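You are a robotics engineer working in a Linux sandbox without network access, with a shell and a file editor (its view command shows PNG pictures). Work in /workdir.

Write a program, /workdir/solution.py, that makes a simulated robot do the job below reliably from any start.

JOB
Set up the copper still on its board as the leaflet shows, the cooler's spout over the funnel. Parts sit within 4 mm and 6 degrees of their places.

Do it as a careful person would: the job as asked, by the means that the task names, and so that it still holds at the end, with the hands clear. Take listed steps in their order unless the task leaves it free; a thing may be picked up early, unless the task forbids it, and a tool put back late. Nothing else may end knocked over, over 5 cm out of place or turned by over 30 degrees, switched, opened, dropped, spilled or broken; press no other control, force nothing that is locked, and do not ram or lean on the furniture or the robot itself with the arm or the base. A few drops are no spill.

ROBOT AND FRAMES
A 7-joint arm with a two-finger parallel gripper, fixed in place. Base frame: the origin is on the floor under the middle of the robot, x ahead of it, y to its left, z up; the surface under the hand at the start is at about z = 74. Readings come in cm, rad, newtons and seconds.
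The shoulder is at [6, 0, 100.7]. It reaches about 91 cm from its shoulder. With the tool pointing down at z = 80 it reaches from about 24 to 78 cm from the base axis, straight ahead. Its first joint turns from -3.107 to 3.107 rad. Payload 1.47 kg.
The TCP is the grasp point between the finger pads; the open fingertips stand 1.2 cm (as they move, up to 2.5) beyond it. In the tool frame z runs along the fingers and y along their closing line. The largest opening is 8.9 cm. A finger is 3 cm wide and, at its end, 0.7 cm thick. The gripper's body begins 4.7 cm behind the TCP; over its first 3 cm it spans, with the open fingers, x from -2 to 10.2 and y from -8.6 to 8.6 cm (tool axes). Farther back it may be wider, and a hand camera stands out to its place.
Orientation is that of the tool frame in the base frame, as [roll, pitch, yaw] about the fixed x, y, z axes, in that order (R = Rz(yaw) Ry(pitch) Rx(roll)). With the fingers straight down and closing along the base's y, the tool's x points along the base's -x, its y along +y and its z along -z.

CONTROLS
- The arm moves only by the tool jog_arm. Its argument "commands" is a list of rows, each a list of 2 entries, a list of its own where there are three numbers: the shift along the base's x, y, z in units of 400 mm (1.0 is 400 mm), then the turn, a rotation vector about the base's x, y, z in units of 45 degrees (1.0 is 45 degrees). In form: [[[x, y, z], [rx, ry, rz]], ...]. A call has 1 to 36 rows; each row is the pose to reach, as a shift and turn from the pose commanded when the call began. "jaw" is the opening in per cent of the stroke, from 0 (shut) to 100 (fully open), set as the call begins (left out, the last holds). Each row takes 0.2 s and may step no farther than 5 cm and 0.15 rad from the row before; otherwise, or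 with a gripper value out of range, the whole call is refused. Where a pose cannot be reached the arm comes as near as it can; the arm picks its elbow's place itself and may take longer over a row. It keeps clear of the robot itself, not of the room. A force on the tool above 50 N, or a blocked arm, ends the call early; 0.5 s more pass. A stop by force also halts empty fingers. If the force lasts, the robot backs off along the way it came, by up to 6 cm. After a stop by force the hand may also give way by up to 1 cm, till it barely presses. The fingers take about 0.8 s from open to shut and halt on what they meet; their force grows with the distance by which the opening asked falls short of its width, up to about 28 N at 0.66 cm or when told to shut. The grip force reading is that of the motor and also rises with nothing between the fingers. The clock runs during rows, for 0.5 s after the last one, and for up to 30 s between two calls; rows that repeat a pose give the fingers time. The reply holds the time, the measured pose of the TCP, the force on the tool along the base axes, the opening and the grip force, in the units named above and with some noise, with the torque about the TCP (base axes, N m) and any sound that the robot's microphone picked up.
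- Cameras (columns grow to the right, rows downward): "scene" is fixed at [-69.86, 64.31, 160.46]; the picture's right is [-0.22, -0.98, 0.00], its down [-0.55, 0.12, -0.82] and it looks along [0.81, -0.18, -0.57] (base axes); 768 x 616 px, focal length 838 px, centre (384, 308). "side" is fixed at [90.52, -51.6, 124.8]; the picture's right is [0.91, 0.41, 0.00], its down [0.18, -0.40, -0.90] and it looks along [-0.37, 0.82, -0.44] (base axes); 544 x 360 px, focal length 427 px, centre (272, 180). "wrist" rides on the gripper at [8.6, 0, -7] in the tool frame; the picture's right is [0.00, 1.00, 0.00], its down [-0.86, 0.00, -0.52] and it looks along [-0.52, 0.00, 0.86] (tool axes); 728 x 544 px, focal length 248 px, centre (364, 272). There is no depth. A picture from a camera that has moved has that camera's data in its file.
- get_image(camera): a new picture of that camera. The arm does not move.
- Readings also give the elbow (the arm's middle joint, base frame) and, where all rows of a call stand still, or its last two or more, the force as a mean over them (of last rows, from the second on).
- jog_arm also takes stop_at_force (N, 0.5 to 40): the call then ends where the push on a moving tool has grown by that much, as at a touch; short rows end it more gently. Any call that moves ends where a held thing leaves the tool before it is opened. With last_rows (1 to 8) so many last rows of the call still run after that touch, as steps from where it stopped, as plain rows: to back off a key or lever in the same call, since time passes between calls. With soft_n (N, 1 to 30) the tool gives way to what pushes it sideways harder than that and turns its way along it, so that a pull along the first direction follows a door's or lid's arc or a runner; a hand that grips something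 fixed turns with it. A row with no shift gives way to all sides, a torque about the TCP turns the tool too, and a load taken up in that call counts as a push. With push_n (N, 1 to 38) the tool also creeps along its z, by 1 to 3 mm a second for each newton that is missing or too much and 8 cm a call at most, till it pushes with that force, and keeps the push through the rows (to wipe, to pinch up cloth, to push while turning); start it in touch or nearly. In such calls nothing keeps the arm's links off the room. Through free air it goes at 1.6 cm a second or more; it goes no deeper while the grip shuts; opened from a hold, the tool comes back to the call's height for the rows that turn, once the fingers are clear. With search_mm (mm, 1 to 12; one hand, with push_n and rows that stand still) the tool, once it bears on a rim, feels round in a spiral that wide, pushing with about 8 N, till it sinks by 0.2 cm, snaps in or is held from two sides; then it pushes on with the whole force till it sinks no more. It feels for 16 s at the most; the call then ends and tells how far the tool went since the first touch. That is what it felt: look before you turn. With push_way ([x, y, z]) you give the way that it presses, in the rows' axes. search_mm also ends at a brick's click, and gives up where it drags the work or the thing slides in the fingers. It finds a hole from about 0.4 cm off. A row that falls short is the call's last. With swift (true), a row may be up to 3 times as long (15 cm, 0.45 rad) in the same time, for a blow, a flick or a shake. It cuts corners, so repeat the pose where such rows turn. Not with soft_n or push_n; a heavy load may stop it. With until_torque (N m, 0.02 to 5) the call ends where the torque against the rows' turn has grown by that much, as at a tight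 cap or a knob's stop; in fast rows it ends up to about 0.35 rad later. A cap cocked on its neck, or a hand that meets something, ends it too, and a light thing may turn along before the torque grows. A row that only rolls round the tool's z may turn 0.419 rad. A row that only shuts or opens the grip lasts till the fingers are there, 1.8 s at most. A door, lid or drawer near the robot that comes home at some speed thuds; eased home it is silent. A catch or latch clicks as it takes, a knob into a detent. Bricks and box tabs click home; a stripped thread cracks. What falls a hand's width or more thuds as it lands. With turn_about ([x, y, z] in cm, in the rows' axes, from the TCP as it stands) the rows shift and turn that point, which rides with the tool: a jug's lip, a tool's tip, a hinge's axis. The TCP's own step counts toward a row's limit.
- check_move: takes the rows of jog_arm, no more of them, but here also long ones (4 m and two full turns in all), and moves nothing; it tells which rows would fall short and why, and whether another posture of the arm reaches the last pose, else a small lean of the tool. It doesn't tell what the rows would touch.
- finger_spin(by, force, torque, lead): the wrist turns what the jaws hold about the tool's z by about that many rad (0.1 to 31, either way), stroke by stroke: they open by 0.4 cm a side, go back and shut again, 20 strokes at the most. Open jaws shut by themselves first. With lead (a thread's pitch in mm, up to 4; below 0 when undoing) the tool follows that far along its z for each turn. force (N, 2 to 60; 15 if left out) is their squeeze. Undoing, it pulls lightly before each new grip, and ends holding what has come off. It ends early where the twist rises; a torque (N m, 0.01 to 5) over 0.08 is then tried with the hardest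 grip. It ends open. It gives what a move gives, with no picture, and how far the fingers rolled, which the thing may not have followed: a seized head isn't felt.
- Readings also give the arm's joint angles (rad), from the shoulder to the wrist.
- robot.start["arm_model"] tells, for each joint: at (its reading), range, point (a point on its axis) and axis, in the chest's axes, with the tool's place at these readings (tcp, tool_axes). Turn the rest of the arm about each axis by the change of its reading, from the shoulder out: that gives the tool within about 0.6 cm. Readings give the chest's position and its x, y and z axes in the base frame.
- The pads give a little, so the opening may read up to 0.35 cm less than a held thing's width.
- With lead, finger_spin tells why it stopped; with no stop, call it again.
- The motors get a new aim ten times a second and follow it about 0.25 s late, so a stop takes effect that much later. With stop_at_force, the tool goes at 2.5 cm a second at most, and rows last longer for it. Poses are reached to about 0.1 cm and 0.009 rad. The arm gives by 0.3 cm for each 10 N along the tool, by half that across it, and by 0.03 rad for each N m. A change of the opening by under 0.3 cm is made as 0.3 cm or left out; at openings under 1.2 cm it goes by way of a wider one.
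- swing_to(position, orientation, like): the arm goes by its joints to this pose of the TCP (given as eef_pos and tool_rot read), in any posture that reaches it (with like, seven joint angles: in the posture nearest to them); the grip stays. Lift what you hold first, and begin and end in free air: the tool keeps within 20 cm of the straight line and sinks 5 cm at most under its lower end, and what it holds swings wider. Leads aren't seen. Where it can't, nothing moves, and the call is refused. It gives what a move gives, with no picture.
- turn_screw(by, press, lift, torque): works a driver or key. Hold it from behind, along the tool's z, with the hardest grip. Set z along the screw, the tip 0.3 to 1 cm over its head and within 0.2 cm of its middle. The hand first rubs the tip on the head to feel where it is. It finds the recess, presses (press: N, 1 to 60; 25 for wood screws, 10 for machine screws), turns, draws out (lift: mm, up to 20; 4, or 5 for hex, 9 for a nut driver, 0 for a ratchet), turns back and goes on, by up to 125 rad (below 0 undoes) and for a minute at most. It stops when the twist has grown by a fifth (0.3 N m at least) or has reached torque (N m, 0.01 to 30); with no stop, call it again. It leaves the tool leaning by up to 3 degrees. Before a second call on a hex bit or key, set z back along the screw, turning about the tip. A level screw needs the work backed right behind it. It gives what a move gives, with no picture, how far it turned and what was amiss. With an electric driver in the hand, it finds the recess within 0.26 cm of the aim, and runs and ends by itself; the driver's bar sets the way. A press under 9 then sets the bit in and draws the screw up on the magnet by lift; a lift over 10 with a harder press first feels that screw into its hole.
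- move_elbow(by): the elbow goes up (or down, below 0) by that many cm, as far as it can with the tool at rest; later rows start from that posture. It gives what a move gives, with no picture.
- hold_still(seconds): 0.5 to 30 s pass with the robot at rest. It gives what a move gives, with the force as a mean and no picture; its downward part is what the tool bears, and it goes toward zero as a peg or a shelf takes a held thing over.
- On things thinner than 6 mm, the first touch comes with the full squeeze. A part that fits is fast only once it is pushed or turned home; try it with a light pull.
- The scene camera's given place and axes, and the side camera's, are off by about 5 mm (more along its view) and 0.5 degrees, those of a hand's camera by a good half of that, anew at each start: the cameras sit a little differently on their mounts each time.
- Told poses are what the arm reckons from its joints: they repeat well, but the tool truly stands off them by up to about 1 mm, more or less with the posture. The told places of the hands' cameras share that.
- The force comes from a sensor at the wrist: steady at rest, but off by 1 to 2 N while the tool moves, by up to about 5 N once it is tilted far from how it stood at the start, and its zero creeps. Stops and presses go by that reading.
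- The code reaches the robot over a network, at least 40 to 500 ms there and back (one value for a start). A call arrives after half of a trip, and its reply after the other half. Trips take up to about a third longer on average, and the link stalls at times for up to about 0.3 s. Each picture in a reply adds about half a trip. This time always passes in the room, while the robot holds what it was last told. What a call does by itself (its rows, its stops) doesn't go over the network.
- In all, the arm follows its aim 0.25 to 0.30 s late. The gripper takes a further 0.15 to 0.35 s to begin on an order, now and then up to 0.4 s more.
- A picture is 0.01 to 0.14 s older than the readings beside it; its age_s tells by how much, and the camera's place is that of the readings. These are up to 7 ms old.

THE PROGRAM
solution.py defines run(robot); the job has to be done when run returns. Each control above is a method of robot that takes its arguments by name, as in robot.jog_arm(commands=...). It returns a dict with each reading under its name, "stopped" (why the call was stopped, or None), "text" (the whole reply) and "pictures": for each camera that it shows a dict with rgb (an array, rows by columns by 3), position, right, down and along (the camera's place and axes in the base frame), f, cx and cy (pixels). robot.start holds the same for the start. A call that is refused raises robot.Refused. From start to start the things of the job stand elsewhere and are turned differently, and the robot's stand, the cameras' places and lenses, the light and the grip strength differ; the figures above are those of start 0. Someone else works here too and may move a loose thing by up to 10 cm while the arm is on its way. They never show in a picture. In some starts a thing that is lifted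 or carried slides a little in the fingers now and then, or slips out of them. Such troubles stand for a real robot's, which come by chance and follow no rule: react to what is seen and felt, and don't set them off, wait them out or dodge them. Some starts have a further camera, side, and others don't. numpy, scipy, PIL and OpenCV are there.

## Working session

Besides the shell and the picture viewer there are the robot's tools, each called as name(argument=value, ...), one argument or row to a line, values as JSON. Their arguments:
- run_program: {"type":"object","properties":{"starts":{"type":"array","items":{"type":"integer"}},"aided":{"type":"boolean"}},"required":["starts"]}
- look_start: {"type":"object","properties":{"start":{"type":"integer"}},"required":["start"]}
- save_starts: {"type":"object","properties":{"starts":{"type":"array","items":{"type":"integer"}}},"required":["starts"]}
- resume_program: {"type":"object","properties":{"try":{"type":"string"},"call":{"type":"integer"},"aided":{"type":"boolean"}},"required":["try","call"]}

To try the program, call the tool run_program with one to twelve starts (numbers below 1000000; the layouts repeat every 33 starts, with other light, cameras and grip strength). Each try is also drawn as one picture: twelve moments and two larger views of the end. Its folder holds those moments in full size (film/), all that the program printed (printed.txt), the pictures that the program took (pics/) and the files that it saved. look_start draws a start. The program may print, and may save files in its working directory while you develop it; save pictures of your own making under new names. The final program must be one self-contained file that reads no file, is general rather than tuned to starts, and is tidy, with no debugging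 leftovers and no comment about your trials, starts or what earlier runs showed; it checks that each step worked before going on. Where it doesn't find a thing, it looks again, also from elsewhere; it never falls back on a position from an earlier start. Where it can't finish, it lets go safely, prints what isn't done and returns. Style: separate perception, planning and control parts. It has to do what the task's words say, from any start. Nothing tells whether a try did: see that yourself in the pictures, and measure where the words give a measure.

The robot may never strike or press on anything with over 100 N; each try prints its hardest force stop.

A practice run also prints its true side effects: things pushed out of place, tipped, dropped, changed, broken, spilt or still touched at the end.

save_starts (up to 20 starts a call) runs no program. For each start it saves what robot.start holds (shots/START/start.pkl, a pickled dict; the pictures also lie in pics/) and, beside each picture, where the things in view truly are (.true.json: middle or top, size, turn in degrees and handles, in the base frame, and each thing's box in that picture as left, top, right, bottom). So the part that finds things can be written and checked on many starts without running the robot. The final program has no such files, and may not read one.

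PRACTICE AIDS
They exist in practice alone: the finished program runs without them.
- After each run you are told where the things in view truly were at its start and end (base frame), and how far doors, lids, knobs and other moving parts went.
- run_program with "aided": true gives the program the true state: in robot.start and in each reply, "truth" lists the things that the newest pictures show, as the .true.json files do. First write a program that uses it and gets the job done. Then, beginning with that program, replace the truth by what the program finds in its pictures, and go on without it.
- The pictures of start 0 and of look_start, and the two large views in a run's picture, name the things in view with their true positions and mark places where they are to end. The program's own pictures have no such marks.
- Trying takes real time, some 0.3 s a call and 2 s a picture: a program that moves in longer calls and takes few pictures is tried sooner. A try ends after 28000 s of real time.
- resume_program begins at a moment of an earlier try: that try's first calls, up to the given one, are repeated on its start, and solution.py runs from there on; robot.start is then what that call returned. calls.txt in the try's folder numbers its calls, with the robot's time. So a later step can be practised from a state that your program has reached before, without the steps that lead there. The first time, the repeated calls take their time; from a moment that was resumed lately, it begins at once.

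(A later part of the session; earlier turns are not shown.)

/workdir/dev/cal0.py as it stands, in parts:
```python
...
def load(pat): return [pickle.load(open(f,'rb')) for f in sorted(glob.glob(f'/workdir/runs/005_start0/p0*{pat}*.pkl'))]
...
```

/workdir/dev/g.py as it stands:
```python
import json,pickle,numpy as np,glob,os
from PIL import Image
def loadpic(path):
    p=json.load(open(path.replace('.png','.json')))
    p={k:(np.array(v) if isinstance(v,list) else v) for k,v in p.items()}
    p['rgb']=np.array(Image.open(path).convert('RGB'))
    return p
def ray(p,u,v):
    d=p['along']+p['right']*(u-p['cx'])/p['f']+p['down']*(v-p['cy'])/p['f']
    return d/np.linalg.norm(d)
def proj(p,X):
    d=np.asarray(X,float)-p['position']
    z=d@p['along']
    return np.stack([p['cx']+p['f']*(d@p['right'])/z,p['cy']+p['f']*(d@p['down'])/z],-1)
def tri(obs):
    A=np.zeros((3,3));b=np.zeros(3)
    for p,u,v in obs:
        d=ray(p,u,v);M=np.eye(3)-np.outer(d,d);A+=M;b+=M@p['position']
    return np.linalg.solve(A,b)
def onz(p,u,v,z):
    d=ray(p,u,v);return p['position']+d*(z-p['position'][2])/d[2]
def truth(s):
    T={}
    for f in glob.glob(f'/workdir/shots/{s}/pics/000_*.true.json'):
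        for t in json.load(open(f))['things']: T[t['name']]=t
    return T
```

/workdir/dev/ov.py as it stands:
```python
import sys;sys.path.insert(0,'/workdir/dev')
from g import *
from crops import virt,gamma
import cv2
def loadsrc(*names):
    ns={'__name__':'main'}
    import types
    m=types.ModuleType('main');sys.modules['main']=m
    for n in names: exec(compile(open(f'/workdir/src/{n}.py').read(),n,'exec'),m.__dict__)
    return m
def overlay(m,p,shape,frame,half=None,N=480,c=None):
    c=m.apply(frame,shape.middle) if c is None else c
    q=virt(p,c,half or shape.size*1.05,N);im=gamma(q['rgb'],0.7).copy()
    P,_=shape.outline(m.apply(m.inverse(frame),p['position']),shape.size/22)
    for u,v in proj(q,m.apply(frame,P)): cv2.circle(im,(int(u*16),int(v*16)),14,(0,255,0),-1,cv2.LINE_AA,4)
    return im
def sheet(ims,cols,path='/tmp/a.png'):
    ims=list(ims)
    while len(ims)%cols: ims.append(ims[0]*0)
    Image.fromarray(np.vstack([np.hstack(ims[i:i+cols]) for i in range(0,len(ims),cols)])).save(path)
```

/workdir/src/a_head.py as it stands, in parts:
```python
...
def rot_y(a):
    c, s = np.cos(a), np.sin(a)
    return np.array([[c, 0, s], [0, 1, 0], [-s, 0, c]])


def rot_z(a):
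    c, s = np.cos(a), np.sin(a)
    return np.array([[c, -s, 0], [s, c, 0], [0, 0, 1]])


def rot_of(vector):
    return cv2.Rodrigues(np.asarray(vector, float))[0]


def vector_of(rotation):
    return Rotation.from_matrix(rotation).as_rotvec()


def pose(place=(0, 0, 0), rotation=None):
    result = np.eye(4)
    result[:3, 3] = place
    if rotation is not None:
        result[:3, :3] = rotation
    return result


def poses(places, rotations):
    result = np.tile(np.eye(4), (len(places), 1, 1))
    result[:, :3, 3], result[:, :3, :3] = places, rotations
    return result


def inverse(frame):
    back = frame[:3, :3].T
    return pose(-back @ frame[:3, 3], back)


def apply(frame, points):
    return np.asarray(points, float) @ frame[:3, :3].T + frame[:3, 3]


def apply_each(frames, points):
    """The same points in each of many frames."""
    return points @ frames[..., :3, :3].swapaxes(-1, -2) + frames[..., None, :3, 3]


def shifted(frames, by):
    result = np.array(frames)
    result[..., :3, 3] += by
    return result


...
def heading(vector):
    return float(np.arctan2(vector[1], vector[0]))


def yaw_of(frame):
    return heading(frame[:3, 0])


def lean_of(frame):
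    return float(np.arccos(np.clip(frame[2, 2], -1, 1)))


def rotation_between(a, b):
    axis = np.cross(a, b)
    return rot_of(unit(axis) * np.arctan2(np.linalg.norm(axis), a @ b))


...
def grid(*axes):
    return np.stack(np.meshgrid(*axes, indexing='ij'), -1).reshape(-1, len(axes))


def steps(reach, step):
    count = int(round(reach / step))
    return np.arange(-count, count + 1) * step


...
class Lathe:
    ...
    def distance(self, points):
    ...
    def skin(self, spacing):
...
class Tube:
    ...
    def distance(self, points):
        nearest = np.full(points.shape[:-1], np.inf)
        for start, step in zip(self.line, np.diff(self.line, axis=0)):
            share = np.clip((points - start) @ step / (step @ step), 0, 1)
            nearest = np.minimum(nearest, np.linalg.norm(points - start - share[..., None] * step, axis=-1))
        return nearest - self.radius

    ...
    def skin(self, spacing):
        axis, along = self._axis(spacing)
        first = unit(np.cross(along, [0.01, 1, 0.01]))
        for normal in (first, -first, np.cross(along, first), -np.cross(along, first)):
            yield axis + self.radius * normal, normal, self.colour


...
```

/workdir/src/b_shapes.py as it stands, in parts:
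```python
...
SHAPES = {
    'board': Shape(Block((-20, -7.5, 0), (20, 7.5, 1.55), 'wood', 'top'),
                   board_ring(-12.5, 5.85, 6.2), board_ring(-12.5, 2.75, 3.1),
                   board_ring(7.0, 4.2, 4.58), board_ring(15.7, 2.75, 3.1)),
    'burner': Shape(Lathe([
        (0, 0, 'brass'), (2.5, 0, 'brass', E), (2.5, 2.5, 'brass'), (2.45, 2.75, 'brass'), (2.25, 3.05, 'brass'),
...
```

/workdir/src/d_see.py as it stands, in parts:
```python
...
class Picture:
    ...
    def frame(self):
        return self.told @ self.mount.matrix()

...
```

```bash
cd /workdir && cat > src/c_hand.py <<'E'


# ======================================================================================
# The robot
# ======================================================================================

FULL_OPENING = 8.88
PAD_HALF_WIDTH = 1.5
PAD_LENGTH = 3.6
CAMERA_PLACE = np.array([8.6, 0.0, -7.0])
CAMERA_SIGHT = np.array([-0.516, 0.0, 0.857])
DOWN = np.diag([1.0, -1.0, -1.0])

SHOULDER = np.array([6.0, 0.0, 100.7])
LINKS = np.array([[0, 0, 0], [0, 0, 0], [0, 0, 29.3], [5.25, 0, 0], [-7.75, 0, 34.25], [0, 0, 0], [-7.6, 0, 9.7]])
FLANGE_TO_TCP = 15.0
JOINT_LOW = np.array([-2.95, -1.9, -2.9, 0.52, -2.9, -1.55, -2.95])
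JOINT_HIGH = np.array([2.95, 1.95, 2.9, 3.1, 2.9, 3.0, 2.95])


def fingertip(opening):
    """How far beyond the TCP the fingers end; they swing on links as they close."""
    return float(np.sqrt(5.5 ** 2 - (opening / 2 - 0.9) ** 2) - 3.0)


def prism(half_width, outline):
    """The corners of a plate whose outline is given in the tool's y and z."""
    return np.array([(x, y, z) for x in (-half_width, half_width) for y, z in outline])


def finger_outlines(opening):
    """One finger and its links, as seen along the tool's x."""
    y, z = opening / 2, fingertip(opening)
    return ([(y, z), (y + 0.7, z), (y + 1.25, z - PAD_LENGTH), (y, z - PAD_LENGTH)],
            [(y - 0.1, z - PAD_LENGTH), (y + 1.7, z - 3.7), (y + 4.2, z - 6.6), (y + 4.2, z - 8.0),
             (4.0, -9.5), (1.0, -7.0), (max(y - 1.2, 0), z - 4.8)])


def finger_solids(opening):
    """Both fingers and their links, each solid as a set of corners."""
    return [prism(PAD_HALF_WIDTH, outline) * [1, side, 1] for side in (-1, 1) for outline in finger_outlines(opening)]


def along_outline(outline, spacing):
    corners = np.array(outline, float)
    return np.vstack([np.linspace(a, b, int(np.ceil(np.linalg.norm(b - a) / spacing)), endpoint=False)
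                      for a, b in zip(corners, np.roll(corners, -1, 0))])


def finger_points(opening, links=True):
    """Points on the fingers' surface, in the tool frame."""
    finger, link = finger_outlines(opening)
    points = [(x, y, z) for x in (-1.5, -0.5, 0.5, 1.5) for y, z in along_outline(finger, 0.95)]
    if links:
        points += [(x, y, z) for x in (-1.5, 0, 1.5) for y, z in along_outline(link, 1.6)]
    return np.vstack([points, np.multiply(points, [1, -1, 1])])


def box_points(low, high, spacing=1.6):
    points = grid(*[np.linspace(a, b, int(np.ceil((b - a) / spacing)) + 1) for a, b in zip(low, high)])
    return points[(np.isclose(points, low) | np.isclose(points, high)).any(1)]


BODY_POINTS = np.vstack([box_points((-2.6, -5.1, -10), (2.6, 5.1, -4.7), 1.8), box_points((-5.7, -2, -12), (-3, 2, -8), 2.0),
                         box_points((7.5, -1.5, -10), (10.9, 1.5, -5.8), 1.7), box_points((4, -1.5, -13), (8, 1.5, -10), 3.0)])


def forward(joints):
    """For rows of joint angles: the tool's pose, and a point on and the axis of each joint."""
    rotation = np.tile(np.eye(3), (len(joints), 1, 1))
    place = np.tile(SHOULDER, (len(joints), 1))
    points, axes = [], []
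    for index, link in enumerate(LINKS):
        place = place + rotation @ link
        a, b, about = (2, 0, 1) if index % 2 else (0, 1, 2)
        cos, sin = np.cos(joints[:, index, None]), np.sin(joints[:, index, None])
        first, second = rotation[:, :, a].copy(), rotation[:, :, b].copy()
        rotation[:, :, a], rotation[:, :, b] = cos * first + sin * second, cos * second - sin * first
        points.append(place)
        axes.append(rotation[:, :, about].copy())
    tools = poses(place + FLANGE_TO_TCP * rotation[:, :, 2], rotation * [-1, -1, 1])
    return tools, np.stack(points, 1), np.stack(axes, 1)


def arm_spheres(joints):
    """Spheres that enclose the arm behind the gripper: their middles for each row, and their radii."""
    _, points, axes = forward(joints)
    elbow, wrist, flange = points[:, 3], points[:, 5], points[:, 6]
    spheres = [(flange + along * axes[:, 6], 4.6) for along in (3, -1, -5, -9)]
    spheres += [(wrist + aside * axes[:, 5], 5.2) for aside in (-4.5, 0, 4.5)]
    spheres += [(wrist - back * axes[:, 4] + aside * axes[:, 5], 5.0) for back in (6, 12) for aside in (-3, 3)]
    spheres += [(wrist - back * axes[:, 4], 5.2) for back in (17, 22, 27)]
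    spheres += [(elbow + aside * axes[:, 3], 7.5) for aside in (-4, 4)]
    spheres += [((elbow + wrist - 27 * axes[:, 4]) / 2, 7.0), ((elbow + 2 * points[:, 2] + SHOULDER) / 4, 7.5)]
    return np.stack([s[0] for s in spheres], 1), np.array([s[1] for s in spheres])


def solve_joints(tools, joints, rounds, ease=np.ones(7)):
    """Moves rows of joint angles toward the tool poses by least squares; also tells which got there."""
    for remaining in range(rounds, -1, -1):
        now, points, axes = forward(joints)
        turn = vector_of(tools[:, :3, :3] @ now[:, :3, :3].swapaxes(1, 2))
        error = np.c_[(tools[:, :3, 3] - now[:, :3, 3]) / 30, turn]
        reached = np.linalg.norm(error, axis=1) < 0.003
        if reached.all() or not remaining:
            return joints, reached
        motion = np.concatenate([np.cross(axes, now[:, None, :3, 3] - points) / 30, axes], 2) * ease[:, None]
        step = (motion @ np.linalg.solve(motion.swapaxes(1, 2) @ motion + 0.002 * np.eye(6), error[..., None]))[..., 0] * ease
        joints = np.clip(joints + step / np.maximum(1, np.abs(step).max(1, keepdims=True) / 0.4), JOINT_LOW, JOINT_HIGH)


def usual_joints(tools):
    """Joint angles for the tool poses with the elbow up; also tells which poses are in reach."""
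    offset = tools[:, :3, 3] - 12 * tools[:, :3, 2] - SHOULDER
    joints = np.tile([0, 0.3, 0, 1.6, 0, 1.1, 0], (len(tools), 1))
    joints[:, 0] = np.arctan2(offset[:, 1], offset[:, 0])
    rest = forward(joints)[0][:, :3, :3].swapaxes(1, 2) @ tools[:, :3, :3]
    joints[:, 6] = np.arctan2(rest[:, 1, 0] - rest[:, 0, 1], rest[:, 0, 0] + rest[:, 1, 1])
    return solve_joints(tools, joints, 24, np.array([1, 1, 0.25, 1, 1, 1, 1]))


def joints_along(tools, start):
    """The joint angles with which the arm follows a path, or None where it cannot."""
    track = [np.asarray(start, float)[None]]
    for tool in tools:
        joints, reached = solve_joints(tool[None], track[-1], 12)
        if not reached[0] or np.abs(joints - track[-1]).max() > 0.5:
            return None
        track.append(joints)
    return np.vstack(track[1:])


def to_polar(tool):
    """A tool pose as seen from the shoulder: bearing, distance, height, twist and two angles of lean."""
    offset = tool[:3, 3] - SHOULDER
    attitude = rot_z(-heading(offset)) @ tool[:3, :3] @ DOWN
    lean = rotation_between(UP, attitude[:, 2])
    twist = yaw_of(lean.T @ attitude)
    return np.r_[heading(offset), np.hypot(*offset[:2]), tool[2, 3], twist, (rot_z(-twist) @ vector_of(lean))[:2]]


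def from_polar(polar):
    bearing, distance, height, twist, *lean = polar
    place = np.r_[SHOULDER[:2] + distance * np.array([np.cos(bearing), np.sin(bearing)]), height]
    return pose(place, rot_z(bearing + twist) @ rot_of([*lean, 0]) @ DOWN)
E
cat > /tmp/t.py <<'E'
import sys,time;sys.path.insert(0,'/workdir/dev')
from ov import *
np.set_printoptions(suppress=True,linewidth=200,precision=3)
m=loadsrc('a_head','b_shapes','c_hand','d_see')
P=[pickle.load(open(f,'rb')) for f in sorted(glob.glob('/workdir/runs/007_start34/p*.pkl'))]
q=P[0]['q']
for a,b in zip(P[:4],P[1:5]):
    A,B=m.pose(a['tcp'],a['R']),m.pose(b['tcp'],b['R'])
    rv=m.vector_of(B[:3,:3]@A[:3,:3].T)
    path=np.array([m.pose(A[:3,3]*(1-t)+t*B[:3,3],m.rot_of(rv*t)@A[:3,:3]) for t in np.linspace(0,1,12)])
    t=time.time();q=m.joints_along(path,q)[-1];print(q,b['q'],time.time()-t,m.to_polar(B),abs(m.from_polar(m.to_polar(B))-B).max())
T=np.array([m.from_polar([0.3,r,80,tw,*(m.rot_z(-tw)@[0,-th,0])[:2]]) for r in (20,25,50,70,75,80,85,88,91) for th in np.radians([-30,0,15,30,45,60,75]) for tw in (0,)])
t=time.time();q,ok=m.usual_joints(T);print(time.time()-t);print(ok.reshape(9,7)*1);print(q[-14:])
print(len(m.finger_points(5)),len(m.BODY_POINTS))
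E
python3 /tmp/t.py
```

```text
[-0.538 -0.195  0.183  2.257  0.059  0.58  -0.037] [-0.513 -0.19   0.159  2.255  0.047  0.578 -0.028] 0.010290145874023438 [ -0.349  51.925 102.94   -0.004  -0.001  -0.497] 1.1102230246251565e-16
[-0.206 -0.212  0.448  2.255  0.177  0.579 -0.131] [-0.197 -0.211  0.44   2.253  0.173  0.579 -0.127] 0.011282682418823242 [  0.262  52.    103.06    0.003   0.001  -0.505] 7.105427357601002e-15
[ 0.124 -0.25   0.714  2.247  0.292  0.597 -0.203] [ 0.12  -0.25   0.717  2.246  0.293  0.599 -0.204] 0.008043527603149414 [  0.873  52.014 102.97   -0.006  -0.001  -0.501] 7.105427357601002e-15
[ 0.49  -0.323  0.93   2.234  0.457  0.641 -0.332] [ 0.482 -0.326  0.935  2.234  0.464  0.642 -0.339] 0.01103663444519043 [  1.483  51.93  103.02    0.005  -0.003  -0.497] 7.105427357601002e-15
0.024617433547973633
[[1 0 0 0 0 0 0]
 [1 1 0 0 0 0 0]
 [1 1 1 1 1 1 0]
 [0 1 1 1 1 1 1]
 [0 0 1 1 1 1 1]
 [0 0 0 1 1 1 1]
 [0 0 0 0 1 1 1]
 [0 0 0 0 0 1 0]
 [0 0 0 0 0 0 0]]
[[ 0.3    1.95  -0.     0.52   0.     3.     0.   ]
 [ 0.3    1.95   0.     0.52  -0.     3.    -0.   ]
 [ 0.3    1.563  0.     0.52   0.     1.616 -0.   ]
 [ 0.3    1.255 -0.     0.632 -0.     0.741 -0.   ]
 [ 0.3    1.548  0.     0.52   0.     0.453  0.   ]
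 [ 0.3    1.518  0.     0.6   -0.    -0.024 -0.   ]
 [ 0.3    1.635 -0.     0.577  0.    -0.381 -0.   ]
 [ 0.3    1.95  -0.     0.52   0.     3.     0.   ]
 [ 0.3    1.95  -0.     0.52   0.     3.     0.   ]
 [ 0.3    1.789  0.     0.52   0.     2.266 -0.   ]
 [ 0.3    1.315  0.     0.52   0.     0.869  0.   ]
 [ 0.3    1.319  0.     0.774  0.     0.338  0.   ]
 [ 0.3    1.784 -0.     0.52   0.     0.223  0.   ]
 [ 0.3    1.903 -0.     0.52  -0.    -0.112  0.   ]]
190 174
```

```bash
cd /workdir && cat >> src/b_shapes.py <<'E'

SPINS = 24


@dataclass
class Grip:
    """Where a part is held: the pads, `width` apart, bear along the line `band` between them.

    `fold` tells how many turns about its axis leave the part the same, `spins` at how many it can be
    taken. A band off the axis means that the fingers pinch a wall.
    """
    width: float
    band: tuple
    fold: int = SPINS
    spins: int = SPINS
    rolls: tuple = (0,)
    roll_axis: tuple = (1, 0, 0)

    @property
    def pinch(self):
        return self.band[0][1] != 0


def across(radius, low, high):
    return Grip(2 * radius, ((0, 0, low), (0, 0, high)))


@dataclass
class Step:
    """One step of the leaflet: `part` is lowered by `entry` into its place on `base`.

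    `place` is given in the board's frame. `play` is how far the part can be off its base's axis.
    """
    part: str
    base: str
    place: tuple
    entry: float
    grip: Grip
    play: float = 0.0


STILL, COOLER, RECEIVER = -12.5, 7.0, 15.7
STEPS = [
    Step('burner', 'board', (STILL, 0, 1.6), 0.6, across(2.5, 0.3, 2.5)),
    Step('wick', 'burner', (STILL, 0, 4.4), 1.4, across(1.1, 1.4, 2.4)),
    Step('stand', 'board', (STILL, 0, 1.6), 6.3, Grip(1.9, ((0, 4.65, 7.2), (0, 4.65, 7.8)), fold=4)),
    Step('dish', 'stand', (STILL, 0, 8.8), 0.6, Grip(1.25, ((0, 5.17, 1.1), (0, 5.17, 2.0)))),
    Step('pot', 'dish', (STILL, 0, 9.8), 1.0, across(2.9, 7.1, 8.4), play=0.2),
    Step('column', 'pot', (STILL, 0, 17.1), 1.1, across(2.9, 1.2, 5.8)),
    Step('basket', 'column', (STILL, 0, 18.75), 4.2, across(0.7, 4.6, 5.8)),
    Step('helmet', 'column', (STILL, 0, 21.8), 3.0, across(1.15, 5.9, 7.4)),
    Step('flask', 'board', (RECEIVER, 0, 1.6), 0.6, across(1.2, 4.3, 5.6)),
    Step('funnel', 'flask', (RECEIVER, 0, 5.7), 1.5, across(2.2, 3.0, 3.8)),
    Step('pedestal', 'board', (COOLER, 0, 1.6), 0.6, across(4.0, 8.1, 9.2)),
    Step('bucket', 'pedestal', (COOLER, 0, 10.2), 0.6, Grip(0.8, ((0, 4.2, 6.0), (0, 4.2, 8.6)), fold=1)),
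    Step('coil', 'bucket', (COOLER, 0, 11.3), 7.6, across(1.15, 9.7, 11.6)),
    Step('pipe', 'helmet', ((STILL + COOLER) / 2, 0, 21.9), 1.2,
         Grip(1.2, ((-2.6, 0, 10.4), (1.4, 0, 9.53)), fold=1, spins=1,
              rolls=tuple(np.radians([0, 15, -15, 30, -30, 45, -45])), roll_axis=(0.977, 0, -0.213))),
    Step('thermometer', 'pipe', (STILL, 0, 30.9), 1.6, across(1.6, 2.4, 3.5)),
]
E
cat > src/f_plan.py <<'E'


# ======================================================================================
# Planning
# ======================================================================================

TILTS = np.radians([0, 10, -10, 20, -20, 30, -30, 38, 45, -45, 52, 60, -60, 68])
STAND_OFF = 7.0
LIFT = 3.0
HOVER = 2.0
ROUTE_MARGIN = 2.5
LEAST_GAP = 0.2


def gaps(things, points, horizon=3.0):
    """For each point, the distance to the bench or the nearest thing, up to `horizon`."""
    flat = points.reshape(-1, 3)
    nearest = np.minimum(flat[:, 2] - BENCH, horizon)
    low, high = flat.min(0) - horizon, flat.max(0) + horizon
    for name, frame in things.items():
        shape = SHAPES[name]
        middle = apply(frame, shape.middle)
        if np.linalg.norm(middle - np.clip(middle, low, high)) < shape.size:
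            near = np.flatnonzero(((flat - middle) ** 2).sum(1) < (shape.size + horizon) ** 2)
            nearest[near] = np.minimum(nearest[near], shape.distance(apply(inverse(frame), flat[near])))
    return nearest.reshape(points.shape[:-1])


def finger_gap(things, tools, opening):
    return gaps(things, apply_each(tools, finger_points(opening, links=False)), 1.2).min(-1)


def robot_gap(things, tools, joints, opening, load=None):
    """For each pose, how far the hand, the arm and the load (points in the tool frame) are from everything."""
    points = finger_points(opening) if load is None else np.vstack([finger_points(opening), load])
    spheres, radii = arm_spheres(joints)
    return np.min([gaps(things, apply_each(tools, points)).min(1),
                   gaps(things, apply_each(tools, BODY_POINTS), 3.4).min(1) - 0.3,
                   (gaps(things, spheres, 11.0) - radii).min(1)], axis=0)


def without(things, *names):
    return {name: frame for name, frame in things.items() if name not in names}


def backed_off(tools, by):
    return shifted(tools, -by * tools[..., :3, 2])


def separation(a, b):
    """The distance and the angle between two poses."""
    return np.linalg.norm(a[:3, 3] - b[:3, 3]), np.linalg.norm(vector_of(b[:3, :3] @ a[:3, :3].T))


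class Line:
    """A straight move of the tool."""

    def __init__(self, start, end):
        self.start, self.end = start, end

    def at(self, share):
        turn = vector_of(self.end[:3, :3] @ self.start[:3, :3].T)
        return pose(self.start[:3, 3] * (1 - share) + self.end[:3, 3] * share, rot_of(turn * share) @ self.start[:3, :3])

    def count(self, step, turn):
        """How many steps of at most this length and this turn the move takes."""
        marks = [self.at(share) for share in np.linspace(0, 1, 7)]
        parts = np.array([separation(a, b) for a, b in zip(marks, marks[1:])])
        return max(1, int(np.ceil(6 * (parts / [step, turn]).max())))

    def sampled(self, step=2.0, turn=0.12):
        return np.array([self.at(share) for share in np.linspace(0, 1, self.count(step, turn) + 1)])


class Sweep(Line):
    """A move that goes round the shoulder and keeps an upright load upright."""

    def __init__(self, start, end):
        super().__init__(start, end)
        self.first, self.last = to_polar(start), to_polar(end)

    def at(self, share):
        return from_polar(self.first * (1 - share) + self.last * share)


def plan_line(things, start, end, joints, opening, least=LEAST_GAP / 2):
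    """The joint angles at the end of a straight move, or None if the move is not free."""
    tools = Line(start, end).sampled(1.2)
    track = joints_along(tools, joints)
    if track is None or robot_gap(things, tools, track, opening).min() < least:
        return None
    return track[-1]


def route_options(start, end, lowest):
    """Ways from one pose to another, the shortest first: up, across and down."""
    first, last = to_polar(start), to_polar(end)
    options = []
    for height in np.arange(max(min(first[2], last[2]), lowest), 126, 3.0):
        for reach in (95, 76, 66, 56, 46):
            if reach < 95 and reach > max(first[1], last[1]):
                continue
            vias = [np.r_[p[0], np.clip(p[1], 30 if reach < 95 else 0, reach), max(p[2], height), p[3:]] for p in (first, last)]
            marks = [start, from_polar(vias[0]), from_polar(vias[1]), end]
            length = sum(separation(a, b)[0] for a, b in zip(marks, marks[1:]))
            options.append((length + 0.2 * height, marks))
    for _, marks in sorted(options, key=lambda option: option[0]):
        yield [Sweep(a, b) for a, b in zip(marks, marks[1:]) if max(separation(a, b)) > 0.01]


def plan_route(things, start, end, joints, opening, load=None, lowest=0.0):
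    """Free sweeps between two poses and the joint angles after them, or None."""
    ends = np.array([start, end])
    hand = np.vstack([finger_points(opening), BODY_POINTS] + ([] if load is None else [load]))
    end_gaps = robot_gap(things, ends, np.array([joints, usual_joints(ends[1:])[0][0]]), opening, load)
    if max(separation(start, end)) <= 0.01:
        return [], joints
    for legs in route_options(start, end, lowest):
        tools = np.vstack([leg.sampled() for leg in legs])
        away = np.linalg.norm(tools[:, None, :2, 3] - ends[:, :2, 3], axis=2)
        needed = np.minimum((end_gaps - 0.4 * np.abs(end_gaps) + 0.25 * away).min(1), ROUTE_MARGIN)
        if (gaps(things, apply_each(tools, hand)).min(1) < needed).any():
            continue
        track = joints_along(tools, joints)
        if track is not None and (robot_gap(things, tools, track, opening, load) >= needed).all():
            return legs, track[-1]
    return None


def open_width(grip, spare):
    return min(grip.width + 2 * spare, FULL_OPENING)


def attitudes(grip):
    """The tool's possible orientations on a part, each with a cost, the best first."""
    found = []
    for tilt in TILTS:
        for roll in grip.rolls:
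            for flip in (0, np.pi) if grip.fold < SPINS or grip.pinch else (0,):
                rotation = rot_of(np.multiply(grip.roll_axis, roll)) @ rot_y(-tilt) @ DOWN @ rot_z(flip)
                camera_low = max(0.0, -rotation[2, 0])
                found.append((abs(tilt) * (2.2 if grip.pinch else 1.2) + camera_low + 1.5 * abs(roll - grip.rolls[0]), rotation))
    return sorted(found, key=lambda attitude: attitude[0])


def grasps_at(step, rotation):
    """The tool poses on a part that have this orientation, with a cost for a poor hold, the best first."""
    grip, tip = step.grip, fingertip(step.grip.width)
    band = np.linspace(*grip.band, 16)
    spots = grid([0] if grip.pinch or grip.spins == 1 else steps(1.0, 0.5), np.arange(0.1, 2.3, 0.15))
    grasps = poses(band.mean(0) - np.c_[spots[:, 0], 0 * spots[:, 0], tip - spots[:, 1]] @ rotation.T, rotation)
    sinks = np.arange(0, 2.01, 0.1)
    local = ((band - sinks[:, None, None] * UP)[None] - grasps[:, None, None, :3, 3]) @ rotation
    borne = (np.abs(local[..., 0]) < PAD_HALF_WIDTH - 0.1) & (local[..., 2] < tip - 0.1) & (local[..., 2] > tip - 3.0)
    length = borne[:, 0].mean(1) * np.linalg.norm(band[-1] - band[0])
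    depth = borne.any(2).mean(1)
    cost = 1.5 * np.maximum(0, 1 - length / 1.2) + 1.5 * (1 - depth) + 0.15 * np.abs(spots[:, 0]) + 0.02 * spots[:, 1]
    free = length > 0.3
    for spare in (0.5 if grip.pinch else 0.15, 0.9):
        hand = np.vstack([finger_points(open_width(grip, spare)), BODY_POINTS])
        free &= SHAPES[step.part].distance(apply_each(grasps, hand)).min(1) > 0.11
    order = [index for index in np.argsort(cost) if free[index]]
    return grasps[order], cost[order]


def posture_costs(things, tools, rise, opening):
    """For each tool pose: how awkward it is to get there, to rise and to back off; infinite where it cannot."""
    marks = np.vstack([tools, backed_off(tools, STAND_OFF), shifted(tools, rise * UP)])
    joints, reached = usual_joints(marks)
    cost = (0.12 * np.abs(joints[:, 6]) + 0.25 * np.abs(joints[:, 4]) + 0.6 * np.maximum(0, np.abs(joints[:, 6]) - 2.0)
            + 2.0 * np.maximum(0, 0.85 - joints[:, 3]) + 2.0 * np.maximum(0, joints[:, 3] - 2.9))
    twist = np.array([to_polar(tool)[3] for tool in marks])
    reached &= np.abs(twist - joints[:, 6] * -1 - joints[:, 4] * -1) < 2.5
    spheres, radii = arm_spheres(joints)
    gap = np.minimum(gaps(things, apply_each(marks, BODY_POINTS)).min(1) - 0.3, (gaps(things, spheres, 10.0) - radii).min(1))
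    gap = np.minimum(gap, gaps(things, apply_each(marks, finger_points(opening)[-60:])).min(1) + 1.0)
    cost += 0.5 * np.maximum(0, 2.0 - gap)
    return np.where(reached & (gap > 0.3), cost, np.inf).reshape(3, -1).max(0)


def crowding_costs(things, tools, grip):
    """A cost for fingers that come close to other things; infinite where they would touch."""
    gap = np.minimum(finger_gap(things, tools, grip.width), finger_gap(things, tools, open_width(grip, 0.5)))
    room = finger_gap(things, tools, open_width(grip, 0.9))
    return np.where(gap > LEAST_GAP, 0.25 * (2.4 - gap - room) + 2.0 * np.maximum(0, 0.35 - gap), np.inf)


@dataclass
class Transfer:
    """How a part is moved: the tool's poses where it is taken and where it is let go."""
    pick: np.ndarray
    place: np.ndarray
    grasp: np.ndarray
    opening: float = 0.0
    route: list = None


def transfer_options(step, things, seat, rise):
    """Pairs of a way to take the part and a way to set it down at `seat`, the best first."""
    grip, others = step.grip, without(things, step.part)
    turns = poses(np.zeros((grip.spins, 3)), [rot_z(a) for a in 2 * np.pi * np.arange(grip.spins) / grip.spins])
    index = np.arange(grip.spins)
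    matching = np.where((index[:, None] - index) * grip.fold % SPINS == 0, 0, np.inf)
    options = []
    for base_cost, rotation in attitudes(grip):
        while options and options[0][0] < base_cost + 0.5:
            yield options.pop(0)[1]
        grasps, hold_costs = grasps_at(step, rotation)
        if not len(grasps):
            continue
        sides = []
        for frame, height in ((things[step.part], LIFT), (seat, rise)):
            tools = frame @ turns @ grasps[:, None]
            costs = np.tile(posture_costs(others, tools[0], height, grip.width), (len(grasps), 1))
            usable = np.isfinite(costs[0])
            if not usable.any():
                break
            costs[:, usable] += crowding_costs(others, tools[:, usable], grip)
            sides.append((tools, costs))
        else:
            (picks, pick_costs), (places, place_costs) = sides
            total = base_cost + hold_costs[:, None, None] + pick_costs[:, :, None] + place_costs[:, None] + matching
            for _ in range(6):
                g, i, j = np.unravel_index(np.argmin(total), total.shape)
                if np.isfinite(total[g, i, j]):
                    options.append((total[g, i, j], Transfer(picks[g, i], places[g, j], turns[i] @ grasps[g])))
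                    total[:, i] += 0.3
                    total[:, :, j] += 0.3
                    total[:, i, j] = np.inf
            options.sort(key=lambda option: option[0])
    yield from (option[1] for option in options)


def load_points(part, grasp):
    return apply(inverse(grasp), SHAPES[part].skin(1.3)[0])


def widest_opening(things, tool, grip):
    """As wide an opening as the things around the fingers leave room for."""
    tools = np.array([backed_off(tool, by) for by in (0, 1.5, 3)])
    widths = [open_width(grip, spare) for spare in (1.2, 0.9, 0.7, 0.5)]
    room = [min(finger_gap(things, tools, width).min(), 0.6) for width in widths]
    return next(width for width, gap in zip(widths, room) if gap >= max(room) - 0.1)


def plan_transfer(step, things, seat, rise, tool, joints, tries=40):
    """The best transfer of which every move is free, or None."""
    others = without(things, step.part)
    for transfer, _ in zip(transfer_options(step, things, seat, rise), range(tries)):
        transfer.opening = widest_opening(others, transfer.pick, step.grip)
        ready, lifted = backed_off(transfer.pick, STAND_OFF), shifted(transfer.pick, LIFT * UP)
        hover, width = shifted(transfer.place, rise * UP), step.grip.width
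        way = plan_route(things, tool, ready, joints, transfer.opening, lowest=BENCH + 17)
        if way is None:
            continue
        transfer.route, at = way
        at = plan_line(others, ready, transfer.pick, at, transfer.opening)
        at = at if at is None else plan_line(others, transfer.pick, lifted, at, width)
        way = at if at is None else plan_route(others, lifted, hover, at, width, load_points(step.part, transfer.grasp))
        at = way if way is None else plan_line(others, hover, transfer.place, way[1], width)
        at = at if at is None else plan_line(others, transfer.place, backed_off(transfer.place, STAND_OFF), at, open_width(step.grip, 0.5))
        if at is not None:
            return transfer
    return None
E
cat > dev/tr.py <<'E'
"truth -> frames"
import numpy as np
NAMES={'still board':'board','spirit burner':'burner','wick holder':'wick','iron stand':'stand','clay heat dish':'dish','still pot':'pot','herb column':'column','lavender basket':'basket','onion helmet':'helmet','collecting flask':'flask','enamel funnel':'funnel','cooler pedestal':'pedestal','cooler bucket':'bucket','cooling coil':'coil','swan neck pipe':'pipe','dial thermometer':'thermometer'}
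def frames(m,L):
    F={}
    for t in L:
        if t['name'] not in NAMES: continue
        n=NAMES[t['name']];c=np.array(t['centre'],float);R=m.rot_z(np.radians(t['yaw']));h=t['size'][2]/2
        if t['tilt']>20: R=R@m.rot_y(np.radians(t['tilt']))
        F[n]=m.pose(c-R@[2.3*(n=='bucket'),0,h],R)
    return F
E
cat > dev/tplan.py <<'E'
import sys,time;sys.path.insert(0,'/workdir/dev')
from ov import *
from tr import frames
np.set_printoptions(suppress=True,linewidth=200,precision=2)
m=loadsrc('a_head','b_shapes','c_hand','d_see','f_plan')
for s in map(int,sys.argv[1:]):
    F=frames(m,truth(s).values());F['cradle']=F['pipe'].copy()
    for n in F:
        if m.lean_of(F[n])>0.1: F[n]=m.pose([*F[n][:2,3],74])
    b=F['board'];az=m.heading(b[:3,3]-m.SHOULDER);tool=m.from_polar([az,48,106,0,0,-.5]);q=m.usual_joints(tool[None])[0][0]
    out=[];T0=time.time()
    for st in m.STEPS:
        if st.part not in F: out.append(st.part+':absent');continue
        seat=b@m.pose(st.place);t=time.time()
        tr=m.plan_transfer(st,F,seat,st.entry+m.HOVER,tool,q)
        F[st.part]=seat
        if tr is None: out.append(st.part+':FAIL');continue
        tool=m.backed_off(tr.place,7);q=m.usual_joints(tool[None])[0][0]
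        th=np.degrees(np.arccos(-tr.grasp[2,2]))*(1 if tr.grasp[2,0]>-1e-6 else -1)
        if len(sys.argv)==2: print(st.part,round(th),m.to_polar(tr.pick),m.to_polar(tr.place),'low',m.apply(tr.grasp,m.finger_points(st.grip.width))[:,2].min().round(2),tr.opening,round(time.time()-t,1))
        if th: out.append('%s:%d'%(st.part[:4],round(th)))
    print(s,round(time.time()-T0),' '.join(out),flush=True)
E
OMP_NUM_THREADS=1 python3 dev/tplan.py 0
```

```text
burner 0 [ 1.23 36.02 77.41 -0.08  0.    0.  ] [ 1.05 62.99 79.01 -0.05  0.    0.  ] low 1.15 7.4 2.2
wick 0 [ 0.7  39.45 78.25  1.03  0.    0.  ] [ 1.05 62.99 82.7  -0.05  0.    0.  ] low 1.8 4.6 5.4
stand 30 [ 1.21 78.9  82.28 -0.51 -0.   -0.52] [ 0.97 62.47 83.88  0.02 -0.   -0.52] low 5.36 4.3 1.6
dish 0 [ 1.5  65.4  77.64 -0.03  0.    0.  ] [ 1.13 62.13 86.44  0.13  0.    0.  ] low 1.15 3.65 0.8
pot 0 [ 1.39 46.33 83.17 -0.08  0.    0.  ] [ 1.05 62.99 92.97 -0.05  0.    0.  ] low 7.05 8.2 0.4
column 0 [ 0.88 42.42 79.52  0.09  0.    0.  ] [ 1.05 62.99 96.62 -0.05  0.    0.  ] low 3.4 8.2 0.7
basket 0 [ 0.49 36.33 80.1   0.07  0.    0.  ] [ 1.05 62.99 98.85 -0.05  0.    0.  ] low 3.6 3.8 1.5
helmet 10 [ 0.52 44.9  82.56 -0.03  0.   -0.17] [  1.05  62.66 104.36  -0.05   0.    -0.17] low 5.85 4.699999999999999 0.7
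flask 0 [-0.05 69.49 80.74  0.1   0.    0.  ] [ 0.59 60.51 82.34 -0.12  0.    0.  ] low 4.25 4.8 1.0
funnel 0 [ 1.09 43.97 77.99 -0.02  0.    0.  ] [ 0.59 60.51 83.69 -0.12  0.    0.  ] low 1.65 6.800000000000001 1.2
pedestal 10 [ 0.34 71.39 82.59  0.1   0.   -0.17] [ 0.73 59.9  84.19 -0.   -0.   -0.17] low 6.81 8.88 1.2
bucket 0 [ 0.35 54.11 82.93  0.12  0.    0.  ] [ 0.8  61.11 93.13 -0.33  0.    0.  ] low 6.45 3.2 0.6
coil 0 [ 0.02 49.11 85.99 -0.11  0.    0.  ] [ 0.73 59.89 97.29 -0.    0.    0.  ] low 9.5 4.699999999999999 1.0
pipe 10 [ 0.07 64.05 84.85  0.71 -0.   -0.17] [  0.9   60.77 106.3    1.4   -0.    -0.17] low 7.69 3.5999999999999996 0.3
thermometer 10 [ 0.95 30.83 77.83 -0.12  0.   -0.17] [  1.05  63.3  108.78   0.47  -0.    -0.17] low 1.2 5.6 1.0
0 20 stan:30 helm:10 pede:10 pipe:10 ther:10
```

```bash
cd /workdir && python3 - <<'E'
s=open('src/f_plan.py').read()
s=s.replace('''    twist = np.array([to_polar(tool)[3] for tool in marks])
    reached &= np.abs(twist - joints[:, 6] * -1 - joints[:, 4] * -1) < 2.5
''','''    reached &= np.abs([to_polar(tool)[3] for tool in marks]) < 2.9
''')
s=s.replace('''    for spare in (0.5 if grip.pinch else 0.15, 0.9):
        hand = np.vstack([finger_points(open_width(grip, spare)), BODY_POINTS])
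        free &= SHAPES[step.part].distance(apply_each(grasps, hand)).min(1) > 0.11
''','''    fingers = finger_points(grip.width)
    hand = np.vstack([fingers + np.sign(fingers) * [0, 0.6 if grip.pinch else 0.16, 0],
                      finger_points(open_width(grip, 0.9)), BODY_POINTS])
    free &= SHAPES[step.part].distance(apply_each(grasps, hand)).min(1) > 0.13
''')
s=s.replace("LEAST_GAP = 0.2","LEAST_GAP = 0.28").replace("2.0 * np.maximum(0, 0.35 - gap)","2.0 * np.maximum(0, 0.45 - gap)").replace("base_cost + 0.5:","base_cost + 1.0:")
open('src/f_plan.py','w').write(s)
E
export OMP_NUM_THREADS=1 OPENBLAS_NUM_THREADS=1; (python3 dev/tplan.py $(seq 0 2 32) > /tmp/p0.txt 2>&1 & python3 dev/tplan.py $(seq 1 2 32) > /tmp/p1.txt 2>&1; wait); cat /tmp/p0.txt /tmp/p1.txt | sort -n
```

```text
0 16 stan:30 helm:10 pede:10 pipe:10 ther:10
1 17 wick:10 pede:30 pipe:18
2 15 stan:10 flas:10 funn:10 pede:38 coil:10 pipe:31 ther:10
3 15 helm:10 flas:10 funn:10 pede:52 coil:20 pipe:42 ther:10
4 33 burn:20 wick:10 stan:10 dish:10 pot:20 colu:45 bask:38 helm:38 pede:38 coil:20 pipe:47 ther:30
5 14 pede:10
6 16 pede:10 pipe:15
7 14 pede:30 pipe:18
8 13 dish:10
9 14 colu:45 bask:10 helm:10 flas:10 funn:10 pede:45 coil:10 pipe:25 ther:20
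10 14 pede:30 pipe:18
11 15 stan:10 flas:10 funn:10 pede:38 coil:10 pipe:31 ther:10
12 16 wick:10 stan:20 colu:45 bask:10 helm:10 flas:10 funn:10 pede:45 coil:20 pipe:31 ther:20
13 14 pede:20 pipe:15
14 12 pede:20 coil:10 pipe:18 ther:10
15 13 pipe:15
16 10 helm:10 flas:10 pede:30 pipe:15 ther:10
17 11 funn:-10 pede:10 coil:30 pipe:10
18 14 pede:20 coil:20 pipe:46
19 10 pede:30 pipe:15
20 11 helm:10 pede:30 coil:10 pipe:15 ther:10
21 10 pede:10 buck:10
22 11 burn:10 stan:30 helm:10 pede:20 coil:10 pipe:18 ther:10
23 13 flas:10 funn:-10 pipe:-10
24 9 pede:10 coil:10
25 18 bask:20 pede:30 pipe:18
26 17 pede:45 pipe:31
27 13 pede:10 pipe:10
28 16 flas:30 pipe:15
29 14 pede:38 pipe:18
30 12 pot:10 colu:45 bask:10 helm:20 pede:30 coil:45 pipe:30 ther:20
31 13 pede:30 pipe:18 ther:10
32 21 burn:10 wick:10 pot:10 colu:45 bask:20 helm:38 pedestal:FAIL pipe:61 ther:30
```

```bash
cd /workdir && sed -i 's/0.6 if grip.pinch else 0.16/0.6 if grip.pinch else 0.2/' src/f_plan.py && export OMP_NUM_THREADS=1 OPENBLAS_NUM_THREADS=1; python3 dev/tplan.py 32; python3 dev/tplan.py 4 | tail -1;  python3 - <<'E'
import sys;sys.path.insert(0,'/workdir/dev')
from g import *
for k,t in truth(32).items():
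    c=np.array(t['centre']);print(k,c,round(np.hypot(c[0]-6,c[1]),1),round(np.degrees(np.arctan2(c[1],c[0]-6))),t['yaw'])
E
```

```text
burner 10 [-0.39 32.83 77.56  1.19  0.   -0.17] [-0.69 74.59 79.16 -0.13 -0.   -0.17] low 1.07 7.4 1.5
wick 10 [-0.23 42.73 78.12  0.07 -0.   -0.17] [-0.69 73.06 82.57 -0.13 -0.   -0.17] low 1.45 4.6 2.7
stand 0 [ 0.01 58.51 82.1   0.17  0.    0.  ] [-0.7  69.36 83.7  -1.43  0.    0.  ] low 5.6 4.3 0.4
dish 0 [ 0.58 35.88 77.64  0.12  0.    0.  ] [-0.68 68.83 86.44  1.43  0.    0.  ] low 1.15 3.65 0.8
pot 10 [-0.05 31.27 83.3   0.07  0.   -0.17] [-0.69 73.69 93.1  -0.13 -0.   -0.17] low 6.95 8.2 0.8
column 20 [-0.66 39.39 79.4   0.08  0.   -0.35] [-0.69 73.27 96.5  -0.13 -0.   -0.35] low 2.89 8.2 0.9
basket 20 [-0.61 53.78 80.64 -0.1   0.   -0.35] [-0.69 73.97 99.39 -0.13  0.   -0.35] low 3.78 3.8 1.4
helmet 38 [-0.99 46.07 82.92  0.05 -0.   -0.66] [ -0.69  73.46 104.72  -0.13  -0.    -0.66] low 6.03 4.699999999999999 0.6
flask 0 [-1.09 57.88 80.74  0.35  0.    0.  ] [-0.32 60.92 82.34  0.02  0.    0.  ] low 4.25 4.8 0.3
funnel 0 [-0.81 59.13 77.99 -0.24  0.    0.  ] [-0.32 60.92 83.69  0.02  0.    0.  ] low 1.65 6.800000000000001 0.7
bucket 0 [-0.9  69.06 82.93 -0.07  0.    0.  ] [-0.51 61.52 93.13  2.56  0.    0.  ] low 6.45 3.2 0.6
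coil 0 [-1.14 66.67 85.99 -0.1   0.    0.  ] [-0.45 63.91 97.29 -0.11  0.    0.  ] low 9.5 4.699999999999999 0.8
pipe 61 [-1.05 81.87 84.84  1.14 -0.31 -1.03] [ -0.58  68.47 106.29  -0.94  -0.31  -1.03] low 7.61 3.5999999999999996 2.1
thermometer 30 [-0.45 47.91 78.02  0.92  0.   -0.52] [ -0.69  73.89 108.97  -0.13   0.    -0.52] low 1.19 5.6 1.6
32 20 burn:10 wick:10 pot:10 colu:20 bask:20 helm:38 pedestal:FAIL pipe:61 ther:30
4 21 burn:20 wick:10 stan:10 dish:10 pot:20 colu:20 bask:38 helm:38 pede:38 coil:20 pipe:47 ther:30
still board [ 63.3 -34.8  75.1] 67.0 -31 88.0
spirit burner [ 35.9 -13.   76.1] 32.6 -23 -44.0
wick holder [48.5 -9.9 75.7] 43.6 -13 21.0
iron stand [63.7  5.  77.9] 57.9 5 -50.0
clay heat dish [39.4 15.6 75. ] 36.9 25 -95.0
still pot [37.5 -1.7 78.2] 31.5 -3 -89.0
herb column [ 37.8 -24.4  76.9] 40.1 -37 -63.0
lavender basket [ 50.  -30.9  77. ] 53.8 -35 139.0
onion helmet [ 31.6 -38.9  77.7] 46.6 -57 -54.0
collecting flask [ 33.  -51.2  76.8] 57.9 -62 -102.0
enamel funnel [ 46.7 -42.9  75.9] 59.1 -47 -75.0
cooler pedestal [ 65.7 -64.4  78.6] 87.8 -47 126.0
cooler bucket [ 45.4 -58.9  78.3] 70.9 -56 -86.0
cooling coil [ 33.8 -60.6  79.8] 66.7 -65 -176.0
swan neck pipe [ 47.2 -71.   80.1] 82.1 -60 180.0
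dial thermometer [ 49.3 -20.6  75.7] 48.0 -25 87.0
```

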